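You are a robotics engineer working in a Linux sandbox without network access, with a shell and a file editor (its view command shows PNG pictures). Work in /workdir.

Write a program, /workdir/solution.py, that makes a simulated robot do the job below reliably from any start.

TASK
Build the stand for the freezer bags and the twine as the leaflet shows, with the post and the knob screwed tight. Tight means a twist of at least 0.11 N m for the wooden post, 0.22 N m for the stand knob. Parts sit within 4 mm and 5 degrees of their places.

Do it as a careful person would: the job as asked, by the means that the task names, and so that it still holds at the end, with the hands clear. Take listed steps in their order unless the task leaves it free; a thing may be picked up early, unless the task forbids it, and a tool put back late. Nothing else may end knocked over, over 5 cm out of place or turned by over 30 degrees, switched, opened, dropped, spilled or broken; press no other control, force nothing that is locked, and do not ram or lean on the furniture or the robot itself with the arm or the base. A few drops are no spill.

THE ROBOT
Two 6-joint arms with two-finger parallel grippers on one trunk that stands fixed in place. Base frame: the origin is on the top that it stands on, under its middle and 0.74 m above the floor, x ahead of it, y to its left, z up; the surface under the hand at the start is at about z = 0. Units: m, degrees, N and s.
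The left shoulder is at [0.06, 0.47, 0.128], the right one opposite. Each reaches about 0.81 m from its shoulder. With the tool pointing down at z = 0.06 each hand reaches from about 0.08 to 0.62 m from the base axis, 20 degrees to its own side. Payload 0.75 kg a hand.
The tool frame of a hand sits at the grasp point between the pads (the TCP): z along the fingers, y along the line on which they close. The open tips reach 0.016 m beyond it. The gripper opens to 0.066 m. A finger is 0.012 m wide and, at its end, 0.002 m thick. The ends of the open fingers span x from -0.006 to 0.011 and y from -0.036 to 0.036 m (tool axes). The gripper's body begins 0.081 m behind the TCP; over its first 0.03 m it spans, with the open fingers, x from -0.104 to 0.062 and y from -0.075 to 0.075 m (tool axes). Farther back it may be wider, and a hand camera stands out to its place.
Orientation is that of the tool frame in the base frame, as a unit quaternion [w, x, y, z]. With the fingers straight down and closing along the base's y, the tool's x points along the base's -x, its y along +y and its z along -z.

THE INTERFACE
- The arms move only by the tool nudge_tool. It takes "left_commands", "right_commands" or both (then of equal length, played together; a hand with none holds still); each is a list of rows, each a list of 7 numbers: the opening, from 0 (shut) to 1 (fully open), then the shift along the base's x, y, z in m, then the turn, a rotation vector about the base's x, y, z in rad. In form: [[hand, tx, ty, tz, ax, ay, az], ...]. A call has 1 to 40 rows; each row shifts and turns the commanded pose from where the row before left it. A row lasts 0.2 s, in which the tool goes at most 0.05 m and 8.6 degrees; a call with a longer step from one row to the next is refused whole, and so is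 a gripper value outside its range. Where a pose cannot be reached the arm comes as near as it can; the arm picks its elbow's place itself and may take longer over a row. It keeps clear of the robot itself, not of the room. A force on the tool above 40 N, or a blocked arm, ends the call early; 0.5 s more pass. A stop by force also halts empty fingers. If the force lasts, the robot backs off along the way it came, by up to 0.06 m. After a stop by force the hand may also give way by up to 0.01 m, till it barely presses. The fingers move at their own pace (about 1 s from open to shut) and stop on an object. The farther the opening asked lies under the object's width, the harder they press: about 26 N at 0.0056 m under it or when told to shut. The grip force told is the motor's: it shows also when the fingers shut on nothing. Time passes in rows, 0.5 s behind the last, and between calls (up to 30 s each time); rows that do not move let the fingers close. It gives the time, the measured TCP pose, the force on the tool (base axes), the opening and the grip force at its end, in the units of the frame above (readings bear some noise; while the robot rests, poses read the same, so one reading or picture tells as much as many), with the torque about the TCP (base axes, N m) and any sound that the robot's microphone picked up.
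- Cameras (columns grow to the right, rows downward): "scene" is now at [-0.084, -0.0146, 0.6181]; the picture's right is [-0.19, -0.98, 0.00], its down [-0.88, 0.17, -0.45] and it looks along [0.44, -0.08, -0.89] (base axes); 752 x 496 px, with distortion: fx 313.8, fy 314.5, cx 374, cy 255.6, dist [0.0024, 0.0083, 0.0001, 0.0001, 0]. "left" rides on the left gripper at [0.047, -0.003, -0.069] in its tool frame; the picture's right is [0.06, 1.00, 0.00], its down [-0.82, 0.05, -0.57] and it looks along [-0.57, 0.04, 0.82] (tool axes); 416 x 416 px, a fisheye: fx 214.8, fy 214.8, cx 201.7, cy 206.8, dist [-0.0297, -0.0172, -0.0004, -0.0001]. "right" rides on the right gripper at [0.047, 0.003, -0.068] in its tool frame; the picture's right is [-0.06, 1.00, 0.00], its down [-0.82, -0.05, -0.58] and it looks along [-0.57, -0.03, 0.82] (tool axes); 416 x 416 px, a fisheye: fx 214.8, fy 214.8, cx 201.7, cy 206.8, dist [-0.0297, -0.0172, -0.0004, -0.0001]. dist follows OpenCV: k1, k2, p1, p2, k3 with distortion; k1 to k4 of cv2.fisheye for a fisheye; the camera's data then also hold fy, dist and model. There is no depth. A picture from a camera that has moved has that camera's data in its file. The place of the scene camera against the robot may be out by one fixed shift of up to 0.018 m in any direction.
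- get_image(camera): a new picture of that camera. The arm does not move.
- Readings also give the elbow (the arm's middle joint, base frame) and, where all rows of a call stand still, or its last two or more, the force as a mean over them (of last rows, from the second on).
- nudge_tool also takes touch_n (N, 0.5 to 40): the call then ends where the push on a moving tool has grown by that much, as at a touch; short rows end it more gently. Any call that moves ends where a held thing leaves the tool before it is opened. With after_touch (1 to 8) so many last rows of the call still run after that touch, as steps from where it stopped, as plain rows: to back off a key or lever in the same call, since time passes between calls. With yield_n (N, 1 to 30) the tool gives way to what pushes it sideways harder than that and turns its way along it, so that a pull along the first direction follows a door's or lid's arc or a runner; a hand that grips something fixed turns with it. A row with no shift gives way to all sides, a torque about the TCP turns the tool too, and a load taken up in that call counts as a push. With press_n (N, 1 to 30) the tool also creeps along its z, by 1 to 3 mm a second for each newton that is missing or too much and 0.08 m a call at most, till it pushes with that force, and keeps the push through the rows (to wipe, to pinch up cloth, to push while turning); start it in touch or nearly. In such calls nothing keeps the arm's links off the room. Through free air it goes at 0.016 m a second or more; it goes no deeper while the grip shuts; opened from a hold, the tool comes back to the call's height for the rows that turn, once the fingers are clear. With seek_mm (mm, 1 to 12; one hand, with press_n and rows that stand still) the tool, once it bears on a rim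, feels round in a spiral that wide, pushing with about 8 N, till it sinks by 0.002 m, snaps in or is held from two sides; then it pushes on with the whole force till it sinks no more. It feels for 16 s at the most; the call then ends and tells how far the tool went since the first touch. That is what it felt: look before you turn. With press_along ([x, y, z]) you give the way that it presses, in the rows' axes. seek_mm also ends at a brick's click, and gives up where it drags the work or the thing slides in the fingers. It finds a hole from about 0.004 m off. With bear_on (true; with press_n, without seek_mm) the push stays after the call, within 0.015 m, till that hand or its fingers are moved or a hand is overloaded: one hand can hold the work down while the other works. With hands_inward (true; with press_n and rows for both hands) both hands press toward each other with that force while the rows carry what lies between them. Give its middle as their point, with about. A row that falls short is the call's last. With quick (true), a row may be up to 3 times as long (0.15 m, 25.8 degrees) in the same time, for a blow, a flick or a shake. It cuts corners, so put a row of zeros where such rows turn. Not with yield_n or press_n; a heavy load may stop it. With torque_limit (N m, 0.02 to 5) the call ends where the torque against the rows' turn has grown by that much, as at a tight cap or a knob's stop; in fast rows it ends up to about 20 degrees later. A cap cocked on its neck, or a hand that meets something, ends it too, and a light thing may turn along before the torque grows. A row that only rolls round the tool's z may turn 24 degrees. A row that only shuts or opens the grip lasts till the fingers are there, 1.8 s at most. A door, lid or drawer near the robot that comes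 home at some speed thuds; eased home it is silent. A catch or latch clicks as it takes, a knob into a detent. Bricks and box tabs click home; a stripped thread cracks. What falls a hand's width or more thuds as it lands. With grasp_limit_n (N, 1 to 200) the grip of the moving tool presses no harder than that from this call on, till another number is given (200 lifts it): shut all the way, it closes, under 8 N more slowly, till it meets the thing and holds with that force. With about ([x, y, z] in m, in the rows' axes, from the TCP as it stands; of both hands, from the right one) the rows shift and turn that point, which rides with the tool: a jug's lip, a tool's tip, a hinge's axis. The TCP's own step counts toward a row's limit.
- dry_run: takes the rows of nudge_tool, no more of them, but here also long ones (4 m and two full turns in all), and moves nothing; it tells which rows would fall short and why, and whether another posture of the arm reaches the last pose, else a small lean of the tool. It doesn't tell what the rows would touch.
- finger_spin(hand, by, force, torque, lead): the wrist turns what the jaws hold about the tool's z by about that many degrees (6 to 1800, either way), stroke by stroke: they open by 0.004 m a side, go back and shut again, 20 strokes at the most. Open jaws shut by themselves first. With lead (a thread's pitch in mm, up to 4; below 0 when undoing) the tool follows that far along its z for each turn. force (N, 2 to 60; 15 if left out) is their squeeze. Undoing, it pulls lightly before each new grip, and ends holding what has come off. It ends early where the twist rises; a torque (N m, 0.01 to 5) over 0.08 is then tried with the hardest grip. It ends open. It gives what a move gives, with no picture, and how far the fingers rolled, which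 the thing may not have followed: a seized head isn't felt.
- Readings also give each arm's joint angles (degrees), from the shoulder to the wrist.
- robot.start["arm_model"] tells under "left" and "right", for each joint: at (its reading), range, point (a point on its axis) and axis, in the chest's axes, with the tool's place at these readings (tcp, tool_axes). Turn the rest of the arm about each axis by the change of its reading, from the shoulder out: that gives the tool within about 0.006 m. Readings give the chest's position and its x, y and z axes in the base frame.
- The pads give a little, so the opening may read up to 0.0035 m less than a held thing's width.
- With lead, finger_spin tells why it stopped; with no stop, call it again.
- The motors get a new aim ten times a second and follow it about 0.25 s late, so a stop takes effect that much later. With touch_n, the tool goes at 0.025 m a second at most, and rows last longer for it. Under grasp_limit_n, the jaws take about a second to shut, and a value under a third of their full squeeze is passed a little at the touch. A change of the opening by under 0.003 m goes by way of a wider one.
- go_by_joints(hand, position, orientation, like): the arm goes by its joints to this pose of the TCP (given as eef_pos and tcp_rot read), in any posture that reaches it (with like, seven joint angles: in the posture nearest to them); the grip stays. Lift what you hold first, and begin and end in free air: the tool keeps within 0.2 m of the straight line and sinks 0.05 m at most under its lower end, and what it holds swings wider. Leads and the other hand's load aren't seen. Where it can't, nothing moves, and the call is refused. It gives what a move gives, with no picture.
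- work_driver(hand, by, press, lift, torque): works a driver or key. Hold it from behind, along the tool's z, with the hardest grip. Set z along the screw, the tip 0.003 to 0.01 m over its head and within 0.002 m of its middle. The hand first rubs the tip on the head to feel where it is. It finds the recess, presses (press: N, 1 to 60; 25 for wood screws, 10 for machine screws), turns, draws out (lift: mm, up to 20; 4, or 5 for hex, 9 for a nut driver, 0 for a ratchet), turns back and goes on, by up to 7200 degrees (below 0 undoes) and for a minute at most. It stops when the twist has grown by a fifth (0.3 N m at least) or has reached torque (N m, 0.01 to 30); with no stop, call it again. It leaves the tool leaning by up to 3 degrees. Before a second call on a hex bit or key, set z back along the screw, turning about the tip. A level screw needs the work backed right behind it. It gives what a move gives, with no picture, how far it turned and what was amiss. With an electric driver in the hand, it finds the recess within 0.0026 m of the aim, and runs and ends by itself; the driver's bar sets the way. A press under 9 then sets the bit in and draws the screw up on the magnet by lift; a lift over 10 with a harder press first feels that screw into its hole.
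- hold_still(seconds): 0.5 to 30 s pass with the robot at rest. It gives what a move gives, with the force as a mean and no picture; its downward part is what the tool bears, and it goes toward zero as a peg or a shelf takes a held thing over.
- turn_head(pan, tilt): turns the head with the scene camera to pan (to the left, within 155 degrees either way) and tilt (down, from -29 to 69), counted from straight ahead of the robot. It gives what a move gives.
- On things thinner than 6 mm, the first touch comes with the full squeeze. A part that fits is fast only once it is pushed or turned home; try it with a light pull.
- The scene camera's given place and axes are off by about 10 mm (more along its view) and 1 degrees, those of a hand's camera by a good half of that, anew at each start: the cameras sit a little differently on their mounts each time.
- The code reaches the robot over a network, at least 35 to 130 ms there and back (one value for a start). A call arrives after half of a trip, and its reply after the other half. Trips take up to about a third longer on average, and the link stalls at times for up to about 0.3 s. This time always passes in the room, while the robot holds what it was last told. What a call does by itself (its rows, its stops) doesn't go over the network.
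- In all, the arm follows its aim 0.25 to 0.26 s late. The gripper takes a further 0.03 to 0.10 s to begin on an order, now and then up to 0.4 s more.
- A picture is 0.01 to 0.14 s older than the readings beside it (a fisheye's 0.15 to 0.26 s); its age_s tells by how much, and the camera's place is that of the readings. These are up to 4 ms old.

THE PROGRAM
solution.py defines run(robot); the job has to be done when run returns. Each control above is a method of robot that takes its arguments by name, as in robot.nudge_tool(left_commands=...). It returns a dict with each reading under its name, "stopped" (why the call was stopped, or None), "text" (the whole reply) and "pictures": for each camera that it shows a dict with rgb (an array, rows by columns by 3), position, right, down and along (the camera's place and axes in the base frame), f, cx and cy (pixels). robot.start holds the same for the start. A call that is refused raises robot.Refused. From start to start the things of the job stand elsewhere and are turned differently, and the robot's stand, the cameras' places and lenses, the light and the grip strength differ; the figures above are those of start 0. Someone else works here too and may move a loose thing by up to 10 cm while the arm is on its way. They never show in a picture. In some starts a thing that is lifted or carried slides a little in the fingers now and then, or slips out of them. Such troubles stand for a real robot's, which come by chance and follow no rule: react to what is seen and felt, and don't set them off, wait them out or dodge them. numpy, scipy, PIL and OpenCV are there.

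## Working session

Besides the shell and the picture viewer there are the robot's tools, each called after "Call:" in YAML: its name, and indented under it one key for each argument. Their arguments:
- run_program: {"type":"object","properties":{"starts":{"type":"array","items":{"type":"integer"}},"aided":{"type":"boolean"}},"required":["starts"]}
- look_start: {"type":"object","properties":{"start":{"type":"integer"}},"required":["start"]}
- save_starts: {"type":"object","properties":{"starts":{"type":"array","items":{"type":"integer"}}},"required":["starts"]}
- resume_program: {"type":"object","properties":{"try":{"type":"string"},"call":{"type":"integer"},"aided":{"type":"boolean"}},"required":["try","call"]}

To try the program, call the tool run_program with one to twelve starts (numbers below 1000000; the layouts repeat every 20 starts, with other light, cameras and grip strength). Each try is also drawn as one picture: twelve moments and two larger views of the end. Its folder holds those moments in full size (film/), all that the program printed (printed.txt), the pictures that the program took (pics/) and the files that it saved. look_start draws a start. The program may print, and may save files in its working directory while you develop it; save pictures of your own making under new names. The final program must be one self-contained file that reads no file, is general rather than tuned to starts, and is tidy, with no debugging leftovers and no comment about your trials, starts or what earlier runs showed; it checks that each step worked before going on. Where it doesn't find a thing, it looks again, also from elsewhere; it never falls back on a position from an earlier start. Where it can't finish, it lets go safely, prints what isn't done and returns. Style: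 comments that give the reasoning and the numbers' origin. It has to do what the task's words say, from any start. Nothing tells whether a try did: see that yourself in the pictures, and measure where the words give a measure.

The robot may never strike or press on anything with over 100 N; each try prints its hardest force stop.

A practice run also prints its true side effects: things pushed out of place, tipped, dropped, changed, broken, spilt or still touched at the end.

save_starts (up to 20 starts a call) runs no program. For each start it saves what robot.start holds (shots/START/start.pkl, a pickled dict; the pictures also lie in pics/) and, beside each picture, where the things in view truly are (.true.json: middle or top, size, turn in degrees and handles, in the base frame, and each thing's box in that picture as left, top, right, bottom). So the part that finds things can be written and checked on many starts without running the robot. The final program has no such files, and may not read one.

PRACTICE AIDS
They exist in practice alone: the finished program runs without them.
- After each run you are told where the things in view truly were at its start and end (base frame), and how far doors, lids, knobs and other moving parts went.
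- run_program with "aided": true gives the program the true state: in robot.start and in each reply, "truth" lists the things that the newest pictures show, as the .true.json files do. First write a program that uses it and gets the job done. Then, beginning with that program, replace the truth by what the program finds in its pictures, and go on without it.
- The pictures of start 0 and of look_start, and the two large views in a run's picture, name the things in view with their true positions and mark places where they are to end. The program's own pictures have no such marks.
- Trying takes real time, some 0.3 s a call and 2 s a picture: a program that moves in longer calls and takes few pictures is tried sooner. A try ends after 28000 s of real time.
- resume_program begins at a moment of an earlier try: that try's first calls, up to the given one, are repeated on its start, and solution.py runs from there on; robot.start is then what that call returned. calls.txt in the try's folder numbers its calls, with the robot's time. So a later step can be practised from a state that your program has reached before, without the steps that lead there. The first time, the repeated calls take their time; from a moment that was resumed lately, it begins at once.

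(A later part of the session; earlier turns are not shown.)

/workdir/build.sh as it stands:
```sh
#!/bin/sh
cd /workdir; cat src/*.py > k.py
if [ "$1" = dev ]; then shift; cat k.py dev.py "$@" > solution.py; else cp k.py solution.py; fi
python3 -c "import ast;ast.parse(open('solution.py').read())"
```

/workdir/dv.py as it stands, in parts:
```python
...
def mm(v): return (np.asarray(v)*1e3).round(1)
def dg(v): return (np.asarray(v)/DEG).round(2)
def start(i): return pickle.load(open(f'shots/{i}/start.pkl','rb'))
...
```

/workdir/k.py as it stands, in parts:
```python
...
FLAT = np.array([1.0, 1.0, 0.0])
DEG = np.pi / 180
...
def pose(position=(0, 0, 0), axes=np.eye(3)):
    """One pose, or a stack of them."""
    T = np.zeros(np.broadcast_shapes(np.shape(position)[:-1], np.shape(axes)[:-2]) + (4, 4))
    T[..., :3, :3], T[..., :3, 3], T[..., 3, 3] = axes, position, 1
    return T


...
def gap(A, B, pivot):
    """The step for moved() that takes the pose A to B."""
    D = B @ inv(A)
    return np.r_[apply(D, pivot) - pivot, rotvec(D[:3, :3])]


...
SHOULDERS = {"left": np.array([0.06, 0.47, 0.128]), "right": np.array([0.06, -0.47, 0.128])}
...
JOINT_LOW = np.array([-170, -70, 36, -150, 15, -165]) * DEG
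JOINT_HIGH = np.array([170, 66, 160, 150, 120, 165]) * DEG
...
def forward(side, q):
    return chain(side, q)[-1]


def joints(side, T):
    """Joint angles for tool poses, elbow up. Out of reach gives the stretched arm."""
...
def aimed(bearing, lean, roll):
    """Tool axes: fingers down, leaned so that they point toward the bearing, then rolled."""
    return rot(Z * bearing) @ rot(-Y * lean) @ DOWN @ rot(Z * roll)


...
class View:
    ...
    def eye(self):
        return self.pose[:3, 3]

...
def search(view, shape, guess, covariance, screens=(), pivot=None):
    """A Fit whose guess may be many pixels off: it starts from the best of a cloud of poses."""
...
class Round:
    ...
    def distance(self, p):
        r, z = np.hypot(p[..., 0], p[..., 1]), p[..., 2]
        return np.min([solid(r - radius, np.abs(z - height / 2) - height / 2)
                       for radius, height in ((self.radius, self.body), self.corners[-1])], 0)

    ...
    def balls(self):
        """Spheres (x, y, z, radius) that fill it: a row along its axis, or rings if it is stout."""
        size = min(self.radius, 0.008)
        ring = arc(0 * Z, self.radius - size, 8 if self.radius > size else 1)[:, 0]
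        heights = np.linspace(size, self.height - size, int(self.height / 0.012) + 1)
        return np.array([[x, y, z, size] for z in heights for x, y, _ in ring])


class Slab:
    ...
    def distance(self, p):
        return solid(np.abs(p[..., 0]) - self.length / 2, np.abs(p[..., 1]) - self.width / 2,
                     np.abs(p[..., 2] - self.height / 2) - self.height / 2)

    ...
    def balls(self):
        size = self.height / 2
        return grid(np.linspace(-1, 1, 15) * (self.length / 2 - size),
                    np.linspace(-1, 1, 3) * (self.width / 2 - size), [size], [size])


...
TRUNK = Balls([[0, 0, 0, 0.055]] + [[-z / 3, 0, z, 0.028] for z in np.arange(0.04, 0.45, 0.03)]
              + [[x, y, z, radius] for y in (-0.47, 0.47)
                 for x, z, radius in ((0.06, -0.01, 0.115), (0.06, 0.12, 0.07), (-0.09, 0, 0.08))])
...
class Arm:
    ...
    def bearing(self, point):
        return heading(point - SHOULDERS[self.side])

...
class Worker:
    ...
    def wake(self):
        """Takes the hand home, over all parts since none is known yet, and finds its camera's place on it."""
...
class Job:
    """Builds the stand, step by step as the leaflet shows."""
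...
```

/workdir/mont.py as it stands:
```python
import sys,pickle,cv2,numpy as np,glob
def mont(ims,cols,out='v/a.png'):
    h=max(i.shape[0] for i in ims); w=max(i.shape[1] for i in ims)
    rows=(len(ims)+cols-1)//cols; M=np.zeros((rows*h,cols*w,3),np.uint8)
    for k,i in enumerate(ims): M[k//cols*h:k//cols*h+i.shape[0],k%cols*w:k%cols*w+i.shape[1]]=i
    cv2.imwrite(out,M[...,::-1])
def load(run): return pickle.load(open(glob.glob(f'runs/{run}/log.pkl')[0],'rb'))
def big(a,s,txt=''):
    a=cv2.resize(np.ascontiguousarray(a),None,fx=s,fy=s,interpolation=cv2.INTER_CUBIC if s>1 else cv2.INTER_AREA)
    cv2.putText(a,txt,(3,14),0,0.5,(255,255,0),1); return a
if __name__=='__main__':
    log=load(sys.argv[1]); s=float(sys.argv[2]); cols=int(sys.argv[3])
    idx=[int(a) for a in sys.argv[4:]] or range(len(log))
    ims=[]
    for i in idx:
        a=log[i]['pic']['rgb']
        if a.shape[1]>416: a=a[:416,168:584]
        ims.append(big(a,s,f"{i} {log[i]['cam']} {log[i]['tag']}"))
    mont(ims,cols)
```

```bash
cd /workdir; cat dev.py; cat lg.sh tq.sh; cat ed.py; cat dv.py; ls runs | tail -20
```

```text
# ======== dev hooks (print only; the program itself never uses the truth)
import sys, pickle, time, traceback
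np.set_printoptions(precision=3,suppress=True,linewidth=200)
LOG=[]; TRUTH=[[]]; NC=[0]; FITS=[]
NAMES={'marble base':'marble base','post':'wooden post','bag roll':'freezer bag roll','twine spool':'twine spool','yoke':'wooden yoke','knob':'stand knob','post tray':'post tray','refill tray':'refill tray','leaflet':'bag stand leaflet','rod':'pointed rod'}
def mm(v): return '('+' '.join(f'{x:.1f}' for x in np.ravel(v)*1e3)+')'
def dg(v): return '<'+' '.join(f'{x:.1f}' for x in np.ravel(v)/DEG)+'>'
def P(*a): print(f'[{NC[0]}]',*a)
_call=Link.call
def _c(self,control,**kw):
    NC[0]+=1; r=_call(self,control,**kw)
    if r.get('truth'): TRUTH[0]=r['truth']
    if r.get('stopped'): P('  stopped:',r['stopped'][:150])
    for k in r:
        if not k.startswith(('left_','right_','chest','head p')) and k not in('t','stopped','text','truth','pictures','taken','stops so far') and not k.startswith('stopped') and 'joints allow' not in k: P('  KEY',k,':',str(r[k])[:150])
    if control=='get_image':
        LOG.append(dict(cam=kw['camera'],tag=f'c{NC[0]}',pic=r['pictures'][kw['camera']],r={k:v for k,v in self.reading.items() if k not in('pictures','text','truth')},truth=r.get('truth'),fits=[]))
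    return r
Link.call=_c
def truth(item,T):
    h=item.shape.height/2 if hasattr(item.shape,'height') else .02
    c=apply(T,Z*h); ts=sorted([t for t in TRUTH[0] if t['name']==NAMES[item.name]],key=lambda t:norm(c-t['centre']))
    return (ts[0] if ts else None),c
def terr(item,T):
    if T is None: return 'None'
    t,c=truth(item,T)
    return f"err{mm(c-t['centre'])} tilt{t['tilt']} z{t['foot_top_z'][0]}" if t else ''
def seat_err(p):
    t,_=truth(p,p.pose); b=[t for t in TRUTH[0] if t['name']=='marble base']
    if not t or not b: return ''
    d=rot(-Z*b[0]['yaw']*DEG)@(np.array(t['centre'])-b[0]['centre']); d[0]=abs(d[0])-abs(p.seat.pose[0,3]); return f'true{mm(d[:2])}'
_search=search
def search(view,shape,guess,cov,screens=(),pivot=None):
    f=_search(view,shape,guess,cov,screens,pivot); FITS.append(f)
    if LOG:
        o=placed(f.pose,shape.outline(apply(inv(f.pose),view.eye)))
        LOG[-1]['fits'].append(dict(px=view.project(o[:,0]),shape=[k for k,v in globals().items() if v is shape],guess=guess.copy(),cov=cov,pivot=pivot,view=view.pose.copy(),pose=f.pose,blind=view.blind>0,support=f.support))
    return f
def sup(n=1): return '/'.join(f'{f.support:.2f}:{f.count:.0f}' for f in FITS[-n:])
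def wrap(cls,name,after=None,before=None):
    f=getattr(cls,name)
    def g(s,*a,**k):
        b=before(s,*a,**k) if before else None
        try: r=f(s,*a,**k)
        except Trouble:
            if after and cls is Worker: P('  FAILED',name,sup(2))
            raise
        if after: after(s,r,b,*a,**k)
        return r
    setattr(cls,name,g)
wrap(Bearings,'sight',lambda s,r,b,c,v,*a,**k:P(' sight',getattr(c,'side','head'),r,sup(),'moved',mm((s.stand.foot-b)[:2]),terr(s.stand,s.stand.pose),'trim',mm(c.trim[:3,3]),dg(rotvec(c.trim[:3,:3]))),lambda s,*a,**k:s.stand.foot.copy())
wrap(Worker,'spot',lambda s,r,b,v,p,*a,**k:P(' spot',p.name,sup(),'moved',mm(apply(p.pose,Z*p.shape.height/2)-apply(b,Z*p.shape.height/2)),dg(p.pose[:2,2]),terr(p,p.pose)),lambda s,v,p,*a,**k:p.pose)
wrap(Worker,'see_load',lambda s,r,b,v:P(' load',sup(2),'w',s.arm.width,'slid',mm(gap(b,s.arm.grip,0*Z)[:3]),dg(gap(b,s.arm.grip,0*Z)[3:]),terr(s.arm.load,s.arm.tool@s.arm.grip)),lambda s,v:s.arm.grip)
TR=[]; LAGS=[]
def _nd(s,r,b,step,pivot):
    d=gap(b,s.tool,pivot); TR.append(f"{abs(step[2])*1e3:.0f}/{d[2]*np.sign(step[2]+1e-9)*1e3:.0f}/{norm(step[:2]/(.7 if step[2] else .8)-d[:2])*1e3:.1f}")
    LAGS.append(dict(n=NC[0],side=s.side,q=s.angles,cmd=joints(s.side,s.command),step=step,did=d,F=s.link.reading[s.side+'_force'],load=s.load and s.load.name))
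wrap(Arm,'creep',_nd,lambda s,*a,**k:s.tool)
def _lw(s,r,b,*a):
    if TR and (s.load or not r): P('  glide',r,' '.join(TR[-10:]),'F',s.link.reading[s.side+'_force'][2])
wrap(Arm,'glide',_lw,lambda *a,**k:TR.clear())
wrap(Worker,'see_foot',lambda s,r,b,v:P(' foot',dg(gap(b,s.arm.grip,0*Z)[3:]),terr(s.arm.load,s.arm.tool@s.arm.grip)),lambda s,v:s.arm.grip)
HELD={}
def _pl(s,r,b,rows):
    if not s.load or not TRUTH[0]: HELD.pop(s.side,None); return
    t,_=truth(s.load,s.tool@s.grip)
    if not t: return
    c=apply(inv(s.frames(s.angles)[-1]),t['centre']); o=HELD.get(s.side); HELD[s.side]=c,t['tilt']
    if o is not None and (norm(c-o[0])>.006 or abs(c-o[0])[2]>.003): P(' SLIDE',s.load.name,mm(c-o[0]),'tilt',o[1],t['tilt'],'w',s.width,'rows',len(rows))
wrap(Arm,'play',lambda s,r,b,c:_pl(s,r,b,c))
wrap(Planner,'route',lambda s,r,b,t:P('  route',s.arm.side,len(r),f'{time.process_time()-b:.1f}s',(r[-1]/DEG).round()),lambda *a:time.process_time())
wrap(Worker,'measure',lambda s,r,b,v,p:P(' inspect',p.name,r is not None and mm(r),seat_err(p)))
wrap(Worker,'examine',lambda s,r,b,p:P(' examine',p.name,'axis',p.pose[:3,2].round(2),round(np.arccos(p.pose[2,2])/DEG),terr(p,p.pose),'was',terr(p,b)),lambda s,p:p.pose)
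wrap(Job,'plan',lambda s,r,b,p,o=None:o and P(' plan',o.__name__,round(r[0],1),r[1].arm.side,'grasp',mm((inv(r[2])@r[3])[:3,3]),'lean',round(np.arctan2(-(inv(r[2])@r[3])[2,0],-(inv(r[2])@r[3])[2,2])/DEG)))
wrap(Worker,'turn',lambda s,r,b,*a:P(' turn',r,mm(s.arm.tool[:3,3]-s.world.stand.foot),'F',s.arm.link.reading[s.arm.side+'_force']))
def _roll(s,r,b,a,*x,**k):
    if abs(a-b)<20*DEG: P('  tq',round(s.twist,3),'lag',dg(joints(s.side,s.command)[5]-s.angles[5]),dg(s.angles[5]),[t['yaw'] for t in TRUTH[0] if t['name'] in('wooden post','stand knob','marble base')])
wrap(Arm,'roll_to',_roll,lambda s,*a,**k:s.angles[5])
wrap(Finder,'find',lambda s,r,b:r[0]<.6 and P('  find',s.item.name,round(r[0],2),terr(s.item,r[1]),f'{time.process_time()-b:.1f}s'),lambda s:time.process_time())
wrap(Job,'survey',lambda s,r,b,w=None:P('survey',' '.join(f"{i.name.split()[-1][:4]}:"+('None' if i.pose is None else (lambda t,c:f"{norm((c-t['centre'])[:2])*1e3:.0f}" if t else mm(c[:2]))(*truth(i,i.pose))) for i in s.world.items if i.name!='leaflet')))
def _step(s,step,*a):
    P('==',step.__name__,*[p.name for p in a],'t',s.link.reading['t'])
wrap(Job,'attempt',None,_step)
_run=run
class Tee:
    def __init__(s,so): s.f=open('out.txt','w',buffering=1); s.so=so; s.b=''
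    def write(s,t):
        s.f.write(t); s.b+=t
        if s.b.endswith('\n'):
            if not s.b.startswith('['): s.so.write(f'[{NC[0]}] '+s.b[:160].rstrip()+'\n')
            s.b=''
    def flush(s): pass
def run(robot):
    so=sys.stdout; sys.stdout=Tee(so)
    try:
        TRUTH[0]=robot.start.get('truth') or []; _run(robot)
    except Exception: traceback.print_exc(file=sys.stdout.f); print('CRASH')
    finally: pickle.dump(LOG,open('log.pkl','wb')); pickle.dump(LAGS,open('lags.pkl','wb')); sys.stdout=so
#!/bin/sh
# lg.sh RUN from to [regex] [width]
awk -v a=$2 -v b=$3 'match($0,/^\[[0-9]+\]/){n=substr($0,2,RLENGTH-2)+0} n>=a&&n<=b' runs/$1/out.txt | grep -E "${4:-.}" | grep -v -E "${6:- tq | route }" | cut -c1-${5:-150}
for f in runs/$1_*/out.txt; do echo "$f" | cut -c10-16 | tr '\n' ' '; grep -E ' tq | turn |== tight' $f | awk '/tight/{printf "\n  %s:",$4} / tq /{gsub(/[<>]/,"",$5); if($3>0.06) printf " %d/%.0f",$3*100,$5*10; else printf "."} / turn /{printf " |"}'; echo; done
import glob
def sub(n,a,b):
    f=glob.glob(f'/workdir/src/{n}*')[0] if str(n)[0].isdigit() else '/workdir/'+n; s=open(f).read()
    assert s.count(a)==1,(f,s.count(a),a[:70]); open(f,'w').write(s.replace(a,b))
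def between(n,a,z,b):
    "replace from the start of a up to (not including) z"
    f=glob.glob(f'/workdir/src/{n}*')[0] if str(n)[0].isdigit() else '/workdir/'+n; s=open(f).read()
    assert s.count(a)==1,(f,s.count(a),a[:70]); i=s.index(a); j=s.index(z,i+1) if z else len(s); open(f,'w').write(s[:i]+b+s[j:])
from k import *
from mont import *
np.set_printoptions(precision=4,suppress=True,linewidth=170)
def mm(v): return (np.asarray(v)*1e3).round(1)
def dg(v): return (np.asarray(v)/DEG).round(2)
def start(i): return pickle.load(open(f'shots/{i}/start.pkl','rb'))
def draw(view,items,s=2,txt='',rgb=None):
    a=big(np.clip(view.rgb if rgb is None else rgb,0,255).astype(np.uint8),s,txt)
    for k,(shape,T) in enumerate(items):
        o=placed(T,shape.outline(apply(inv(T),view.eye))); p=view.project(o[:,0])
        for u in p[view.shows(p)]: cv2.circle(a,tuple((((u+.5)*s-.5)*16).astype(int).tolist()),16,[(255,0,0),(0,255,0),(255,0,255),(0,255,255),(255,255,0)][k%5],-1,cv2.LINE_AA,4)
    return a
def logged(run,tag,k=-1):
    l=[l for l in load(run) if l['tag']==f'c{tag}'][0]; v=View(l['pic']); f=l['fits'][k]; v.pose=f['view']; v.blind=f['blind'].astype(np.float32); return l,v,f
029_start5
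030_start16
031_start26
031_start40
031_start44
031_start45
031_start56
031_start57
031_start58
031_start59
037_start40
037_start59
037_start62
037_start63
037_start67
037_start68
038_start40
038_start59
038_start67
038_start68
```

```bash
cd /workdir; ./lg.sh 038_start40 100 150 . 260 ' tq '; sed -n 122,134p runs/038_start40/calls.txt | cut -c1-300; echo; ./lg.sh 038_start67 765 800 . 260 ' tq '
```

```text
[110]  spot post 0.87:73 moved (0.2 -0.3 0.4) <-56.2 -10.6> err(1.0 5.6 -1.8) tilt86 z-0.001
[124]   glide True 3/0/0.5 3/3/0.2 3/4/0.4 3/5/1.4 5/4/0.4 8/8/0.9 12/11/0.3 12/12/0.8 12/11/1.3 2/3/0.4 F -3.9
[126]  load 0.93:67/0.94:67 w 0.0223 slid (0.1 0.1 -0.9) <-0.1 -0.4 0.1> err(-0.0 4.2 -1.2) tilt86 z0.06
[126]   route left 2 0.1s [-98.  42.  55.  43.  81. -93.]
[127]  SLIDE post (-2.5 -5.4 -1.1) tilt 86 62 w 0.0223 rows 10
[128]   KEY left hand out of reach, approached as far as the arm can : row 11 (row 11: the arm would meet the robot's body; short by 0.004 m and 2.0 degrees)
Trying again, since the robot refused go_by_joints: it found no way there; nothing moved
[129]   route left 2 3.9s [ -24.    9.  112.   38.   82. -129.]
[130]  SLIDE post (8.1 -2.2 0.5) tilt 62 15 w 0.0223 rows 19
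[140]   glide False 3/1/2.0 3/3/0.6 4/4/2.0 8/9/2.7 12/12/2.4 9/9/1.2 5/4/0.5 3/0/1.9 F -2.7
122 170.2 s nudge_tool
123 171.2 s nudge_tool
124 171.9 s nudge_tool
125 173.0 s hold_still
126 173.0 s get_image
127 176.6 s nudge_tool
128 179.4 s nudge_tool
129 187.8 s nudge_tool
130 191.5 s nudge_tool
131 192.5 s nudge_tool
132 193.2 s nudge_tool
133 194.0 s nudge_tool
134 195.2 s nudge_tool

[773]  spot bag roll 0.77:64 moved (-0.3 -0.3 0.8) <13.9 55.6> err(0.7 0.5 0.0) tilt90 z-0.008
[782]   KEY left hand out of reach, approached as far as the arm can : row 2 (row 2: the arm would meet the robot's body; short by 0.005 m and 0.0 degrees)
Trying again, since the left arm stopped: left hand out of reach, approached as far as the arm can
[792]   route left 2 1.9s [-12. -24. 104.  -2. 101. -10.]
[798]  sight head True 0.92:145 moved (0.1 -0.0) err(0.5 2.5 0.0) tilt0 z0.0 trim (-0.0 0.1 -0.1) <0.0 0.0 -0.0>
[798]   find leaflet 0.47  4.0s
[798] survey base:3 roll:8 tray:2 tray:8 spoo:10 yoke:8 knob:5
[800]   route right 1 0.0s [ 63. -14. 134.  39.  51. -11.]
```

```bash
cd /workdir; ./build.sh dev; cat > t32.py <<'E'
from dv import *
L=pickle.load(open('runs/038_start67/lags.pkl','rb'))
for l in L:
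    if 775<l['n']<786: print(l['n'],l['side'],dg(l['q']),forward(l['side'],l['q'])[:3,3],forward(l['side'],l['q'])[:3,2],forward(l['side'],l['cmd'])[:3,3],l['F'])
class A(Arm):
    def __init__(s,side): s.side=side; s.error=np.zeros(9); s.load=None; s.trim=np.eye(4)
a=A('left'); q=np.array([-98.,42.,55.,43.,81.,-93.])*DEG
c,r=a.balls(q,.022); d=TRUNK.distance(c)-r; print(d.min(),c[d.argmin()],r[d.argmin()],forward('left',q), (c[:,2]-r).min())
E
python3 t32.py; grep -l "robot's body" runs/*/out.txt runs/*/printed.txt 2>/dev/null; python3 - <<'E'
import pickle
s=pickle.load(open('/workdir/shots/0/start.pkl','rb'))
print([k for k in s]); print(s['text'][:1500])
E
```

```text
776 left [ -81.1    33.13   94.09  -62.59   24.93 -106.69] [ 0.0749 -0.1082  0.0248] [-0.2761 -0.6554 -0.703 ] [ 0.0737 -0.1102  0.0295] [0.3, 2.3, 1.9]
777 left [ -81.07   33.21   94.23  -64.05   24.85 -105.08] [ 0.0746 -0.1087  0.0247] [-0.2787 -0.6601 -0.6976] [ 0.0729 -0.1126  0.0445] [2.2, -8.2, -3.3]
778 left [ -81.16   33.2    93.76  -61.78   24.93 -107.62] [ 0.075  -0.1092  0.0253] [-0.2741 -0.6546 -0.7045] [ 0.0713 -0.1155  0.0493] [-0.2, -0.1, -4.3]
779 left [ -81.14   33.15   93.92  -64.19   24.89 -105.39] [ 0.0739 -0.1106  0.0274] [-0.2799 -0.6644 -0.693 ] [ 0.0707 -0.114   0.0475] [1.7, -6.6, -2.9]
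780 left [ -81.14   33.13   93.99  -63.23   24.83 -107.19] [ 0.0746 -0.1095  0.0261] [-0.2765 -0.66   -0.6985] [ 0.0694 -0.1118  0.0453] [1.9, -8.5, -3.3]
781 left [ -81.05   33.02   94.14  -62.37   25.04 -107.69] [ 0.0752 -0.1077  0.0253] [-0.2766 -0.6544 -0.7037] [ 0.0685 -0.1107  0.0441] [1.2, -7.2, -3.4]
784 left [ -80.9    32.54   94.27  -60.56   25.47 -109.51] [ 0.0764 -0.1055  0.0273] [-0.2756 -0.6479 -0.7101] [ 0.0774 -0.1134  0.0513] [1.2, -2.4, -3.6]
785 left [ -81.02   32.18   94.23  -59.49   25.32 -110.59] [ 0.0765 -0.1057  0.0301] [-0.2705 -0.6488 -0.7112] [ 0.0757 -0.1136  0.0549] [0.4, -0.6, -3.8]
0.015310741424577841 [-0.0052  0.0062  0.2836] 0.042 [[-0.7245  0.2064  0.6577  0.1158]
 [ 0.1331  0.9781 -0.1603 -0.0995]
 [-0.6763 -0.0286 -0.736   0.1275]
 [ 0.      0.      0.      1.    ]] 0.11231243710746866
runs/031_start40/out.txt
runs/038_start40/out.txt
runs/038_start67/out.txt
['stopped', 'text', 't', 'left_eef_pos', 'left_tcp_rot', 'left_force', 'left_wrist_torque', 'left_grip_width', 'left_gripper_force', 'left_joint angles', 'left_elbow', 'right_eef_pos', 'right_tcp_rot', 'right_force', 'right_wrist_torque', 'right_grip_width', 'right_gripper_force', 'right_joint angles', 'right_elbow', 'chest position', 'chest axes', 'head pan, tilt', 'pictures', 'arm_model']
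t: 0.0
left_eef_pos: [0.3134, 0.1633, 0.2846]
left_tcp_rot: [-0.004, 0.002, 1.0, 0.005]
left_force: [1.7, 0.5, 0.5]
left_wrist_torque: [-0.04, -0.01, 0.0]
left_grip_width: 0.066
left_gripper_force: 0.1
left_joint angles: [50.5, 9.7, 0.0, 66.7, 0.0, 104.5, 50.2]
left_elbow: [0.129, 0.3859, 0.414]
right_eef_pos: [0.3394, -0.0953, 0.2245]
right_tcp_rot: [-0.003, -0.003, 1.0, -0.006]
right_force: [0.0, 0.8, -0.8]
right_wrist_torque: [-0.01, 0.04, -0.01]
right_grip_width: 0.066
right_gripper_force: 0.1
right_joint angles: [53.3, 23.3, 0.0, 58.2, -0.1, 99.3, 53.0]
right_elbow: [0.1642, -0.3309, 0.3801]
chest position: [-0.0001, -0.0001, 0.1281]
chest axes: [[1.0, 0.0004, 0.0], [-0.0004, 1.0, 0.0], [0.0, 0.0, 1.0]]
head pan, tilt: [-10.8, 63.4]
```

```bash
cd /workdir; cat > exp_body.py <<'E'
def run(robot):
    job=Job(robot); out=[]; rnd=np.random.default_rng(1)
    for w in job.workers: w.wake()
    for w in job.workers:
        a=w.arm; q0=joints(a.side,a.command); n=0
        while n<260:
            if n<180: p=rnd.uniform([-.15,-.25,.02],[.2,.25,.3])
            else: p=SHOULDERS[a.side]*FLAT+rnd.uniform([-.25,-.25,.01],[.25,.25,.2])
            q=joints(a.side,pose(p,aimed(a.bearing(p)+rnd.uniform(-1.5,1.5),rnd.uniform(-.6,1.1),rnd.uniform(-2.8,2.8))))
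            if (q<JOINT_LOW).any() or (q>JOINT_HIGH).any(): continue
            qs=np.linspace(q0,q,41); c,r=a.balls(qs,.066,links=(2,)); d=(TRUNK.distance(c)-r).min()
            if d>.05: continue
            T=forward(a.side,qs); rows=[[1.0,*gap(x,y,x[:3,3]).tolist()] for x,y in zip(T,T[1:])]
            try: rep=robot.dry_run(**{a.side+'_commands':rows})
            except robot.Refused as e: rep={'text':'REF '+str(e)}
            out.append((a.side,qs,rep['text'])); n+=1
    pickle.dump(out,open('body.pkl','wb'))
    for o in out[:4]: print(o[2][:400])
E
cat src/*.py > k.py; (cat k.py; echo 'import pickle'; cat exp_body.py) > solution.py
```

```text
(no output)
```

Call:
run_program:
  starts: [0]
  aided: true

```text
start 0: the program ran to its end; ended at 42 s after 532 calls; force stops 0; side effects: none; picture: runs/039_start0/film.png
truly, at the start (base frame, m): marble base middle [0.208, -0.012, 0.02], turned -177.0 degrees; pointed rod middle [0.341, 0.272, 0.093], turned -80.0 degrees; pointed rod middle [0.351, 0.219, 0.093], turned -80.0 degrees; freezer bag roll middle [0.209, -0.163, 0.065], turned -21.0 degrees; twine spool middle [0.383, -0.13, 0.05], turned -17.0 degrees; wooden yoke middle [0.273, -0.363, 0.021], turned -96.0 degrees; wooden post middle [0.362, 0.16, 0.085], turned 100.0 degrees; stand knob middle [0.438, -0.03, 0.012], turned 102.0 degrees; post tray middle [0.312, 0.208, 0.017], turned -80.0 degrees; bag stand leaflet middle [0.591, -0.084, 0.133], turned -91.0 degrees; refill tray middle [0.322, -0.368, 0.01], turned -96.0 degrees
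truly, at the end (base frame, m): marble base middle [0.208, -0.012, 0.02], turned -177.0 degrees; pointed rod middle [0.341, 0.272, 0.093], turned -80.0 degrees; pointed rod middle [0.351, 0.219, 0.093], turned -80.0 degrees; freezer bag roll middle [0.209, -0.163, 0.065], turned -21.0 degrees; twine spool middle [0.383, -0.13, 0.05], turned -17.0 degrees; wooden yoke middle [0.273, -0.363, 0.021], turned -96.0 degrees; wooden post middle [0.362, 0.16, 0.085], turned 100.0 degrees; stand knob middle [0.438, -0.03, 0.012], turned 102.0 degrees; refill tray middle [0.322, -0.368, 0.01], turned -96.0 degrees; post tray middle [0.312, 0.208, 0.017], turned -80.0 degrees
left hand would fall short: row 38, 39, 40 (row 38: the arm would meet the robot's body; short by 0.008 m and 1.0 degrees; no clear posture reaches the last pose from here; it does with the tool turned by [-15.0, -1.0, -3.0] degrees about the base axes)
left hand would fall short: row 35, 36, 37, 38, 39, 40 (row 35: the arm would meet the robot's body; short by 0.016 m and 2.0 degrees; no clear posture reaches the last pose from here)
every row is in reach
left hand would fall short: row 38, 39, 40 (row 38: the arm would meet the robot's body; short by 0.014 m and 1.0 degrees; no clear posture reaches the last pose from here; it does with the tool turned by [-26.0, 11.0, 10.0] degrees about the base axes)
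```

```bash
cd /workdir; cat > t33.py <<'E'
from dv import *
import re,collections
D=pickle.load(open('runs/039_start0/body.pkl','rb'))
class A(Arm):
    def __init__(s,side): s.side=side; s.error=np.zeros(9); s.load=None; s.trim=np.eye(4)
print(collections.Counter((re.search(r'\(row \d+: ([^;)]*)',t) or [0,t[:30]])[1] for _,_,t in D))
rows=[];ok=[]
for side,qs,t in D:
    m=re.search(r'\(row (\d+): ([^;)]*)',t); a=A(side)
    if m and 'body' in m[2]:
        k=int(m[1]); c,r=a.balls(qs[k],.066); d=TRUNK.distance(c)-r; i=d.argmin(); rows.append((d[i],side,i,c[i],dg(qs[k]).round()))
    elif not m:
        c,r=a.balls(qs,.066); ok.append((TRUNK.distance(c)-r).min())
rows.sort(key=lambda r:-r[0])
for r in rows[:45]: print(round(r[0]*1e3),*r[1:])
print(len(rows),mm(np.percentile([r[0] for r in rows],[0,10,50,90])),mm(np.percentile(ok,[0,10,50,90])))
E
python3 t33.py
```

```text
Counter({"the arm would meet the robot's body": 295, 'every row is in reach': 225})
35 left 0 [-0.0728  0.3834  0.0802] [-138.  -34.  147.  -16.   64.  -15.]
34 right 13 [-0.0904 -0.4056  0.0983] [160. -25. 138.  -2.  69.  80.]
31 right 16 [ 0.1685 -0.5417  0.07  ] [-55. -23. 149.  13.  62. 103.]
30 left 0 [0.0365 0.0063 0.0858] [ -77.   27.   84.  -32.   71. -115.]
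28 left 44 [0.1436 0.5583 0.1052] [ 62. -19. 155.  40.  58.  82.]
28 left 21 [-0.0276  0.4087  0.1454] [-125.  -27.  143.   -7.   78.   57.]
28 right 13 [-0.121  -0.5418  0.0798] [-157.  -32.  146.    8.   54.   25.]
28 right 40 [ 0.1263 -0.5173  0.1933] [-36. -35. 147.  -1.  79.   4.]
27 right 13 [ 0.1427 -0.4017  0.0891] [ 22. -18. 141.   1.  84. 142.]
26 left 5 [0.1165 0.361  0.0769] [-28.  -2. 145. -32.  76. -56.]
26 right 0 [ 0.1715 -0.4634  0.0824] [ -5. -35. 148.  -4.  75. -18.]
25 left 13 [0.0274 0.0055 0.0949] [-83.  24.  82. -16.  73.  21.]
25 right 0 [-0.1215 -0.5365  0.0801] [-169.  -22.  139.    1.   62.  -33.]
25 right 13 [-0.1225 -0.5214  0.0899] [-154.    1.  123.   -3.   85.   49.]
24 left 9 [0.0056 0.3507 0.0707] [-118.  -23.  156.   10.   39. -121.]
24 right 4 [ 0.1197 -0.3657  0.0727] [  23.    3.  143.   32.   84. -141.]
24 right 21 [ 0.1463 -0.5293  0.135 ] [-21. -32. 146.   2.  75.  39.]
22 right 32 [0.0287 0.0222 0.108 ] [ 94.  30.  85. -40.  49.  -9.]
22 right 0 [0.0195 0.0106 0.1064] [83. 26. 78. 22. 86. 60.]
21 left 26 [-0.0073  0.3904  0.1454] [-142.  -29.  153.   -2.   54.  122.]
21 left 0 [0.0277 0.0132 0.0781] [-86.  27.  79. -24.  88.  59.]
21 left 0 [0.0257 0.0034 0.0897] [-83.   9. 113. -61.  34.  -8.]
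21 left 53 [0.0229 0.0009 0.2184] [-95.  46.  63.  59.  54. 158.]
21 right 40 [-0.1169 -0.4023  0.086 ] [137.  -3. 150.  71.  60. -98.]
21 left 53 [-0.     -0.0021  0.2853] [-97.  44.  50.  35.  53. -47.]
20 right 40 [-0.002  -0.0163  0.1872] [ 98.  13.  99. -37.  31.  81.]
20 left 0 [0.0167 0.0111 0.1103] [ -83.   33.   68.  -22.   89. -128.]
20 right 10 [ 0.178  -0.5047  0.076 ] [ -51.   -6.  153.   47.   70. -152.]
20 right 0 [ 0.1322 -0.5698  0.0542] [-35. -20. 147. -20.  70. -24.]
20 right 32 [0.0201 0.0017 0.1366] [ 94.  36.  70. -28.  87. -19.]
19 left 45 [0.0774 0.5834 0.0988] [ 63.   5. 149.  63.  66. 118.]
19 left 0 [-0.1143  0.551   0.0585] [146. -32. 151.   2.  45. -36.]
19 left 4 [0.1259 0.4666 0.1895] [-100.  -54.  145.   24.  108.  -86.]
19 right 23 [ 0.1133 -0.5893  0.0608] [-61. -20. 156. -21.  39. 119.]
19 left 20 [-0.0174 -0.0103  0.2341] [-92.  13.  82.  -5.  66.  10.]
18 left 0 [-0.056   0.4171  0.0804] [-133.  -22.  143.  -10.   74. -110.]
18 right 1 [-0.0938 -0.4649  0.1026] [-135.  -12.  144.  -43.   87.  -11.]
17 right 53 [0.0063 0.024  0.2469] [ 96.  52.  43.   6.  52. 125.]
17 right 40 [-0.0459 -0.0192  0.3052] [101.  32.  44. -16. 117.  73.]
17 right 0 [-0.0128 -0.0006  0.1872] [ 76.  30.  74.  53.  92. -32.]
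17 right 0 [-0.0532 -0.0126  0.3044] [ 80.  16.  73.  55.  87. -35.]
17 left 19 [-0.0011  0.031   0.1411] [-100.   -1.  125.   34.   22. -107.]
16 left 3 [-0.0043  0.0027  0.1742] [-90.  12.  88. -14.  75. 115.]
16 right 10 [-0.0002 -0.0175  0.1784] [91. 15. 90. -1. 69. 31.]
16 left 8 [-0.0148  0.0217  0.2059] [ -94.   31.   58.   -3.  100. -130.]
295 [-43.3  -7.4   5.5  19.6] [-33.6  -3.5  25.9  45.7]
```

View /workdir/runs/039_start0/film.png

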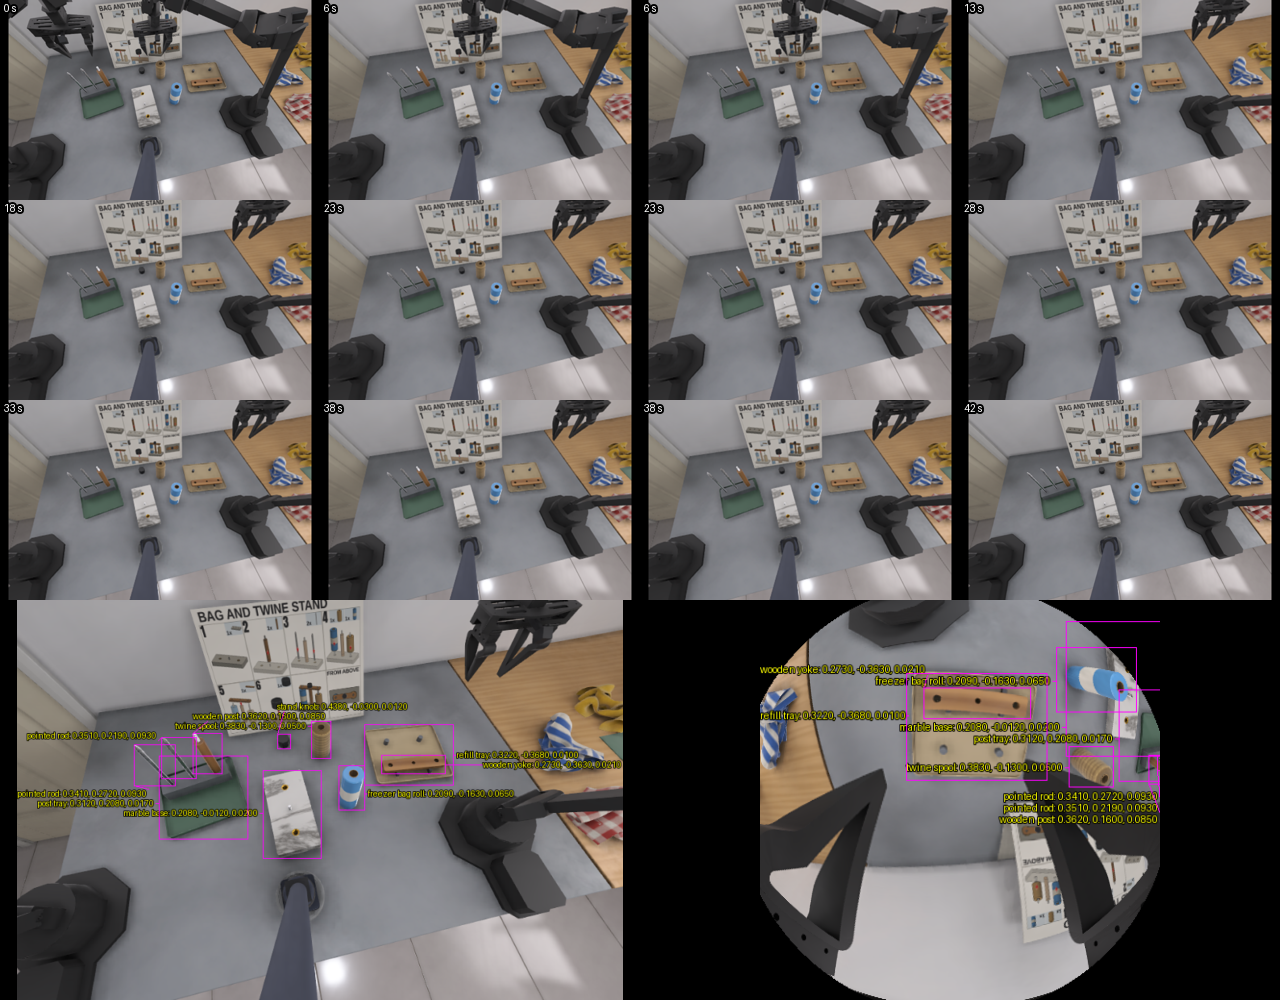

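```bash
cd /workdir; grep -H "examine rod" runs/038_*/out.txt | cut -c1-170; cat show.py | head -30; cat mont.py | head -30
```

```text
runs/038_start40/out.txt:[440]  examine rod axis [-0.38  0.92  0.06] 86 err(-2.2 4.2 1.9) tilt86 z0.003 was err(1.5 1.6 0.0) tilt86 z0.003
runs/038_start67/out.txt:[364]  examine rod axis [-0.09 -0.99 -0.09] 95 err(0.6 21.5 4.3) tilt95 z0.024 was err(1.5 2.3 1.0) tilt95 z0.024
runs/038_start67/out.txt:[410]  examine rod axis [ 0.01 -1.   -0.09] 95 err(-0.3 2.9 -0.2) tilt95 z0.023 was err(2.3 8.0 1.0) tilt95 z0.023
runs/038_start67/out.txt:[472]  examine rod axis [ 1.    0.01 -0.02] 91 err(2.4 3.4 -4.9) tilt90 z-0.002 was err(-11.4 -15.3 10.0) tilt90 z-0.002
runs/038_start67/out.txt:[487]  examine rod axis [1.   0.01 0.  ] 90 err(9.1 1.8 -12.4) tilt90 z-0.002 was err(-11.1 -15.2 10.0) tilt90 z-0.002
runs/038_start67/out.txt:[502]  examine rod axis [ 0.97 -0.02  0.26] 75 err(-17.3 4.1 -17.4) tilt90 z-0.002 was err(-11.0 -15.0 10.0) tilt90 z-0.002
runs/038_start67/out.txt:[517]  examine rod axis [-1. -0. -0.] 90 err(-2.9 3.3 -7.3) tilt90 z-0.002 was err(-11.2 -14.9 10.0) tilt90 z-0.002
runs/038_start67/out.txt:[532]  examine rod axis [1.   0.   0.01] 89 err(-1.3 3.5 0.5) tilt90 z-0.002 was err(-11.0 -14.8 10.0) tilt90 z-0.002
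runs/038_start68/out.txt:[371]  examine rod axis [-0.28  0.95  0.09] 85 err(5.1 1.8 -3.1) tilt86 z0.002 was err(-1.7 -3.9 0.0) tilt86 z0.002
runs/038_start68/out.txt:[410]  examine rod axis [ 0.26 -0.96 -0.06] 93 err(6.3 -7.5 -2.5) tilt86 z0.002 was err(-1.5 -2.4 -1.2) tilt86 z0.002
runs/038_start68/out.txt:[447]  examine rod axis [ 0.26 -0.96 -0.06] 93 err(3.0 -4.7 1.2) tilt86 z0.002 was err(-2.3 -3.4 0.0) tilt86 z0.002
# show.py RUN scale cols [crop=x0,y0,x1,y1] [raw] tag...   (tag = call number; draws logged fits)
from mont import *
log=load(sys.argv[1]); s=float(sys.argv[2]); cols=int(sys.argv[3]); crop=None; raw=False; ims=[]
for a in sys.argv[4:]:
    if a.startswith('crop='): crop=[int(x) for x in a[5:].split(',')] if a[5:] else None; continue
    if a=='raw': raw=not raw; continue
    if '_' in a: log=load(a); continue
    l=min(log,key=lambda l:abs(int(l['tag'][1:])-int(a))); a=l['tag'][1:]; im=big(l['pic']['rgb'],s)
    for k,f in enumerate([] if raw else l['fits']):
        for u in f['px']: cv2.circle(im,tuple((((u+.5)*s-.5)*16).astype(int).tolist()),14,[(255,0,0),(0,255,0),(255,0,255),(0,255,255),(255,255,0)][k%5],-1,cv2.LINE_AA,4)
    if crop: c=[int(x*s) for x in crop]; im=im[c[1]:c[3],c[0]:c[2]].copy()
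    cv2.putText(im,a,(3,14),0,0.5,(255,255,0),1); ims.append(im)
mont(ims,cols)
import sys,pickle,cv2,numpy as np,glob
def mont(ims,cols,out='v/a.png'):
    h=max(i.shape[0] for i in ims); w=max(i.shape[1] for i in ims)
    rows=(len(ims)+cols-1)//cols; M=np.zeros((rows*h,cols*w,3),np.uint8)
    for k,i in enumerate(ims): M[k//cols*h:k//cols*h+i.shape[0],k%cols*w:k%cols*w+i.shape[1]]=i
    cv2.imwrite(out,M[...,::-1])
def load(run): return pickle.load(open(glob.glob(f'runs/{run}/log.pkl')[0],'rb'))
def big(a,s,txt=''):
    a=cv2.resize(np.ascontiguousarray(a),None,fx=s,fy=s,interpolation=cv2.INTER_CUBIC if s>1 else cv2.INTER_AREA)
    cv2.putText(a,txt,(3,14),0,0.5,(255,255,0),1); return a
if __name__=='__main__':
    log=load(sys.argv[1]); s=float(sys.argv[2]); cols=int(sys.argv[3])
    idx=[int(a) for a in sys.argv[4:]] or range(len(log))
    ims=[]
    for i in idx:
        a=log[i]['pic']['rgb']
        if a.shape[1]>416: a=a[:416,168:584]
        ims.append(big(a,s,f"{i} {log[i]['cam']} {log[i]['tag']}"))
    mont(ims,cols)
```

```bash
cd /workdir; python3 show.py 038_start68 1 3 raw 441 444 447 038_start67 481 484 487; ./lg.sh 038_start68 371 412 . 200; ./lg.sh 038_start67 364 472 . 200 | tail -32
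```

```text
[371]  examine rod axis [-0.28  0.95  0.09] 85 err(5.1 1.8 -3.1) tilt86 z0.002 was err(-1.7 -3.9 0.0) tilt86 z0.002
[371]  plan seating 17.9 left grasp (-3.4 -0.9 118.6) lean 45
[374]  spot rod 0.68:45 moved (-2.2 -3.5 0.0) <-14.2 55.3> err(3.0 -1.7 -3.0) tilt86 z0.002
[384]  spot rod 0.80:52 moved (-0.1 1.0 1.8) <-14.8 55.2> err(2.9 -0.7 -1.2) tilt86 z0.002
[386]   glide False 3/1/2.1 F -0.2
Trying again, since the fingers met something at the rod
[398]  sight head True 0.96:172 moved (-0.1 -0.0) err(0.8 0.8 0.0) tilt0 z0.0 trim (-0.1 -0.1 -0.1) <-0.0 -0.0 -0.0>
[398]   find leaflet 0.54  3.0s
[398] survey base:1 roll:6 tray:5 tray:3 rod:3 rod:5 spoo:4 yoke:4 knob:6
[410]  examine rod axis [ 0.26 -0.96 -0.06] 93 err(6.3 -7.5 -2.5) tilt86 z0.002 was err(-1.5 -2.4 -1.2) tilt86 z0.002
[410]  plan seating inf left grasp (0.0 0.0 88.5) lean -180
[410]  plan parking 24.4 left grasp (6.8 1.8 81.4) lean -135
[364]  examine rod axis [-0.09 -0.99 -0.09] 95 err(0.6 21.5 4.3) tilt95 z0.024 was err(1.5 2.3 1.0) tilt95 z0.024
[364]  plan seating inf left grasp (0.0 -0.0 88.5) lean -180
[364]  plan parking 22.8 left grasp (-9.3 2.5 112.5) lean -105
[367]  spot rod 0.83:58 moved (-1.2 -18.7 -3.9) <-4.9 -56.9> err(-0.6 2.8 0.5) tilt95 z0.024
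[379]  spot rod 0.86:60 moved (-0.0 0.4 -0.2) <-4.7 -56.9> err(-0.6 3.2 0.3) tilt95 z0.024
[390]  SLIDE rod (-4.3 -2.9 50.4) tilt 95 95 w 0.0 rows 2
[391]   stopped: stopped in row 2 (left hand): the held thing left the tool; the commanded pose is now the measured one
Trying again, since the left arm stopped: stopped in row 2 (left hand): the held thing left the tool; the commanded pose is now the measured one
[398]  sight head True 0.89:162 moved (0.2 0.0) err(-1.1 2.9 0.0) tilt0 z0.0 trim (0.0 0.0 -0.2) <-0.0 -0.0 0.0>
[398]   find leaflet 0.52  4.0s
[398] survey base:3 roll:5 tray:1 tray:8 rod:8 rod:1 spoo:11 yoke:10 knob:6
[410]  examine rod axis [ 0.01 -1.   -0.09] 95 err(-0.3 2.9 -0.2) tilt95 z0.023 was err(2.3 8.0 1.0) tilt95 z0.023
[410]  plan seating inf left grasp (-0.0 0.0 88.5) lean -180
[410]  plan parking 19.3 left grasp (8.7 0.0 110.1) lean -120
[413]  spot rod 0.81:57 moved (0.3 -0.2 -0.1) <0.4 -57.0> err(0.1 2.7 -0.3) tilt95 z0.023
[422]  spot rod 0.73:50 moved (0.2 -0.3 0.0) <0.4 -57.0> err(0.3 2.4 -0.3) tilt95 z0.023
[435]   glide True 3/2/0.6 3/3/0.5 3/3/0.4 4/4/0.5 6/6/0.4 9/9/0.7 12/11/0.5 12/14/1.0 9/9/0.5 F -4.6
[437]  load 0.71:13/0.66:12 w 0.0089 slid (0.9 -0.2 0.2) <0.0 0.0 -0.0> err(0.0 2.2 -2.0) tilt95 z0.085
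[448]   glide False 3/4/1.3 4/2/2.0 6/7/0.8 12/12/0.8 10/10/0.7 5/3/1.1 3/1/0.9 F 4.2
Trying again, since the rod has to be gripped another way
[460]  sight head True 0.89:163 moved (0.1 0.0) err(-1.0 2.9 0.0) tilt0 z0.0 trim (0.0 0.0 -0.1) <0.0 -0.0 0.0>
[460]   find leaflet 0.58  3.5s
[460] survey base:3 roll:5 tray:1 tray:8 rod:19 rod:2 spoo:11 yoke:9 knob:6
[472]  examine rod axis [ 1.    0.01 -0.02] 91 err(2.4 3.4 -4.9) tilt90 z-0.002 was err(-11.4 -15.3 10.0) tilt90 z-0.002
[472]  plan seating inf left grasp (0.0 0.0 88.5) lean -180
[472]  plan parking inf left grasp (0.0 0.0 88.5) lean -180
Trying again, since no hand can get hold of the rod
```

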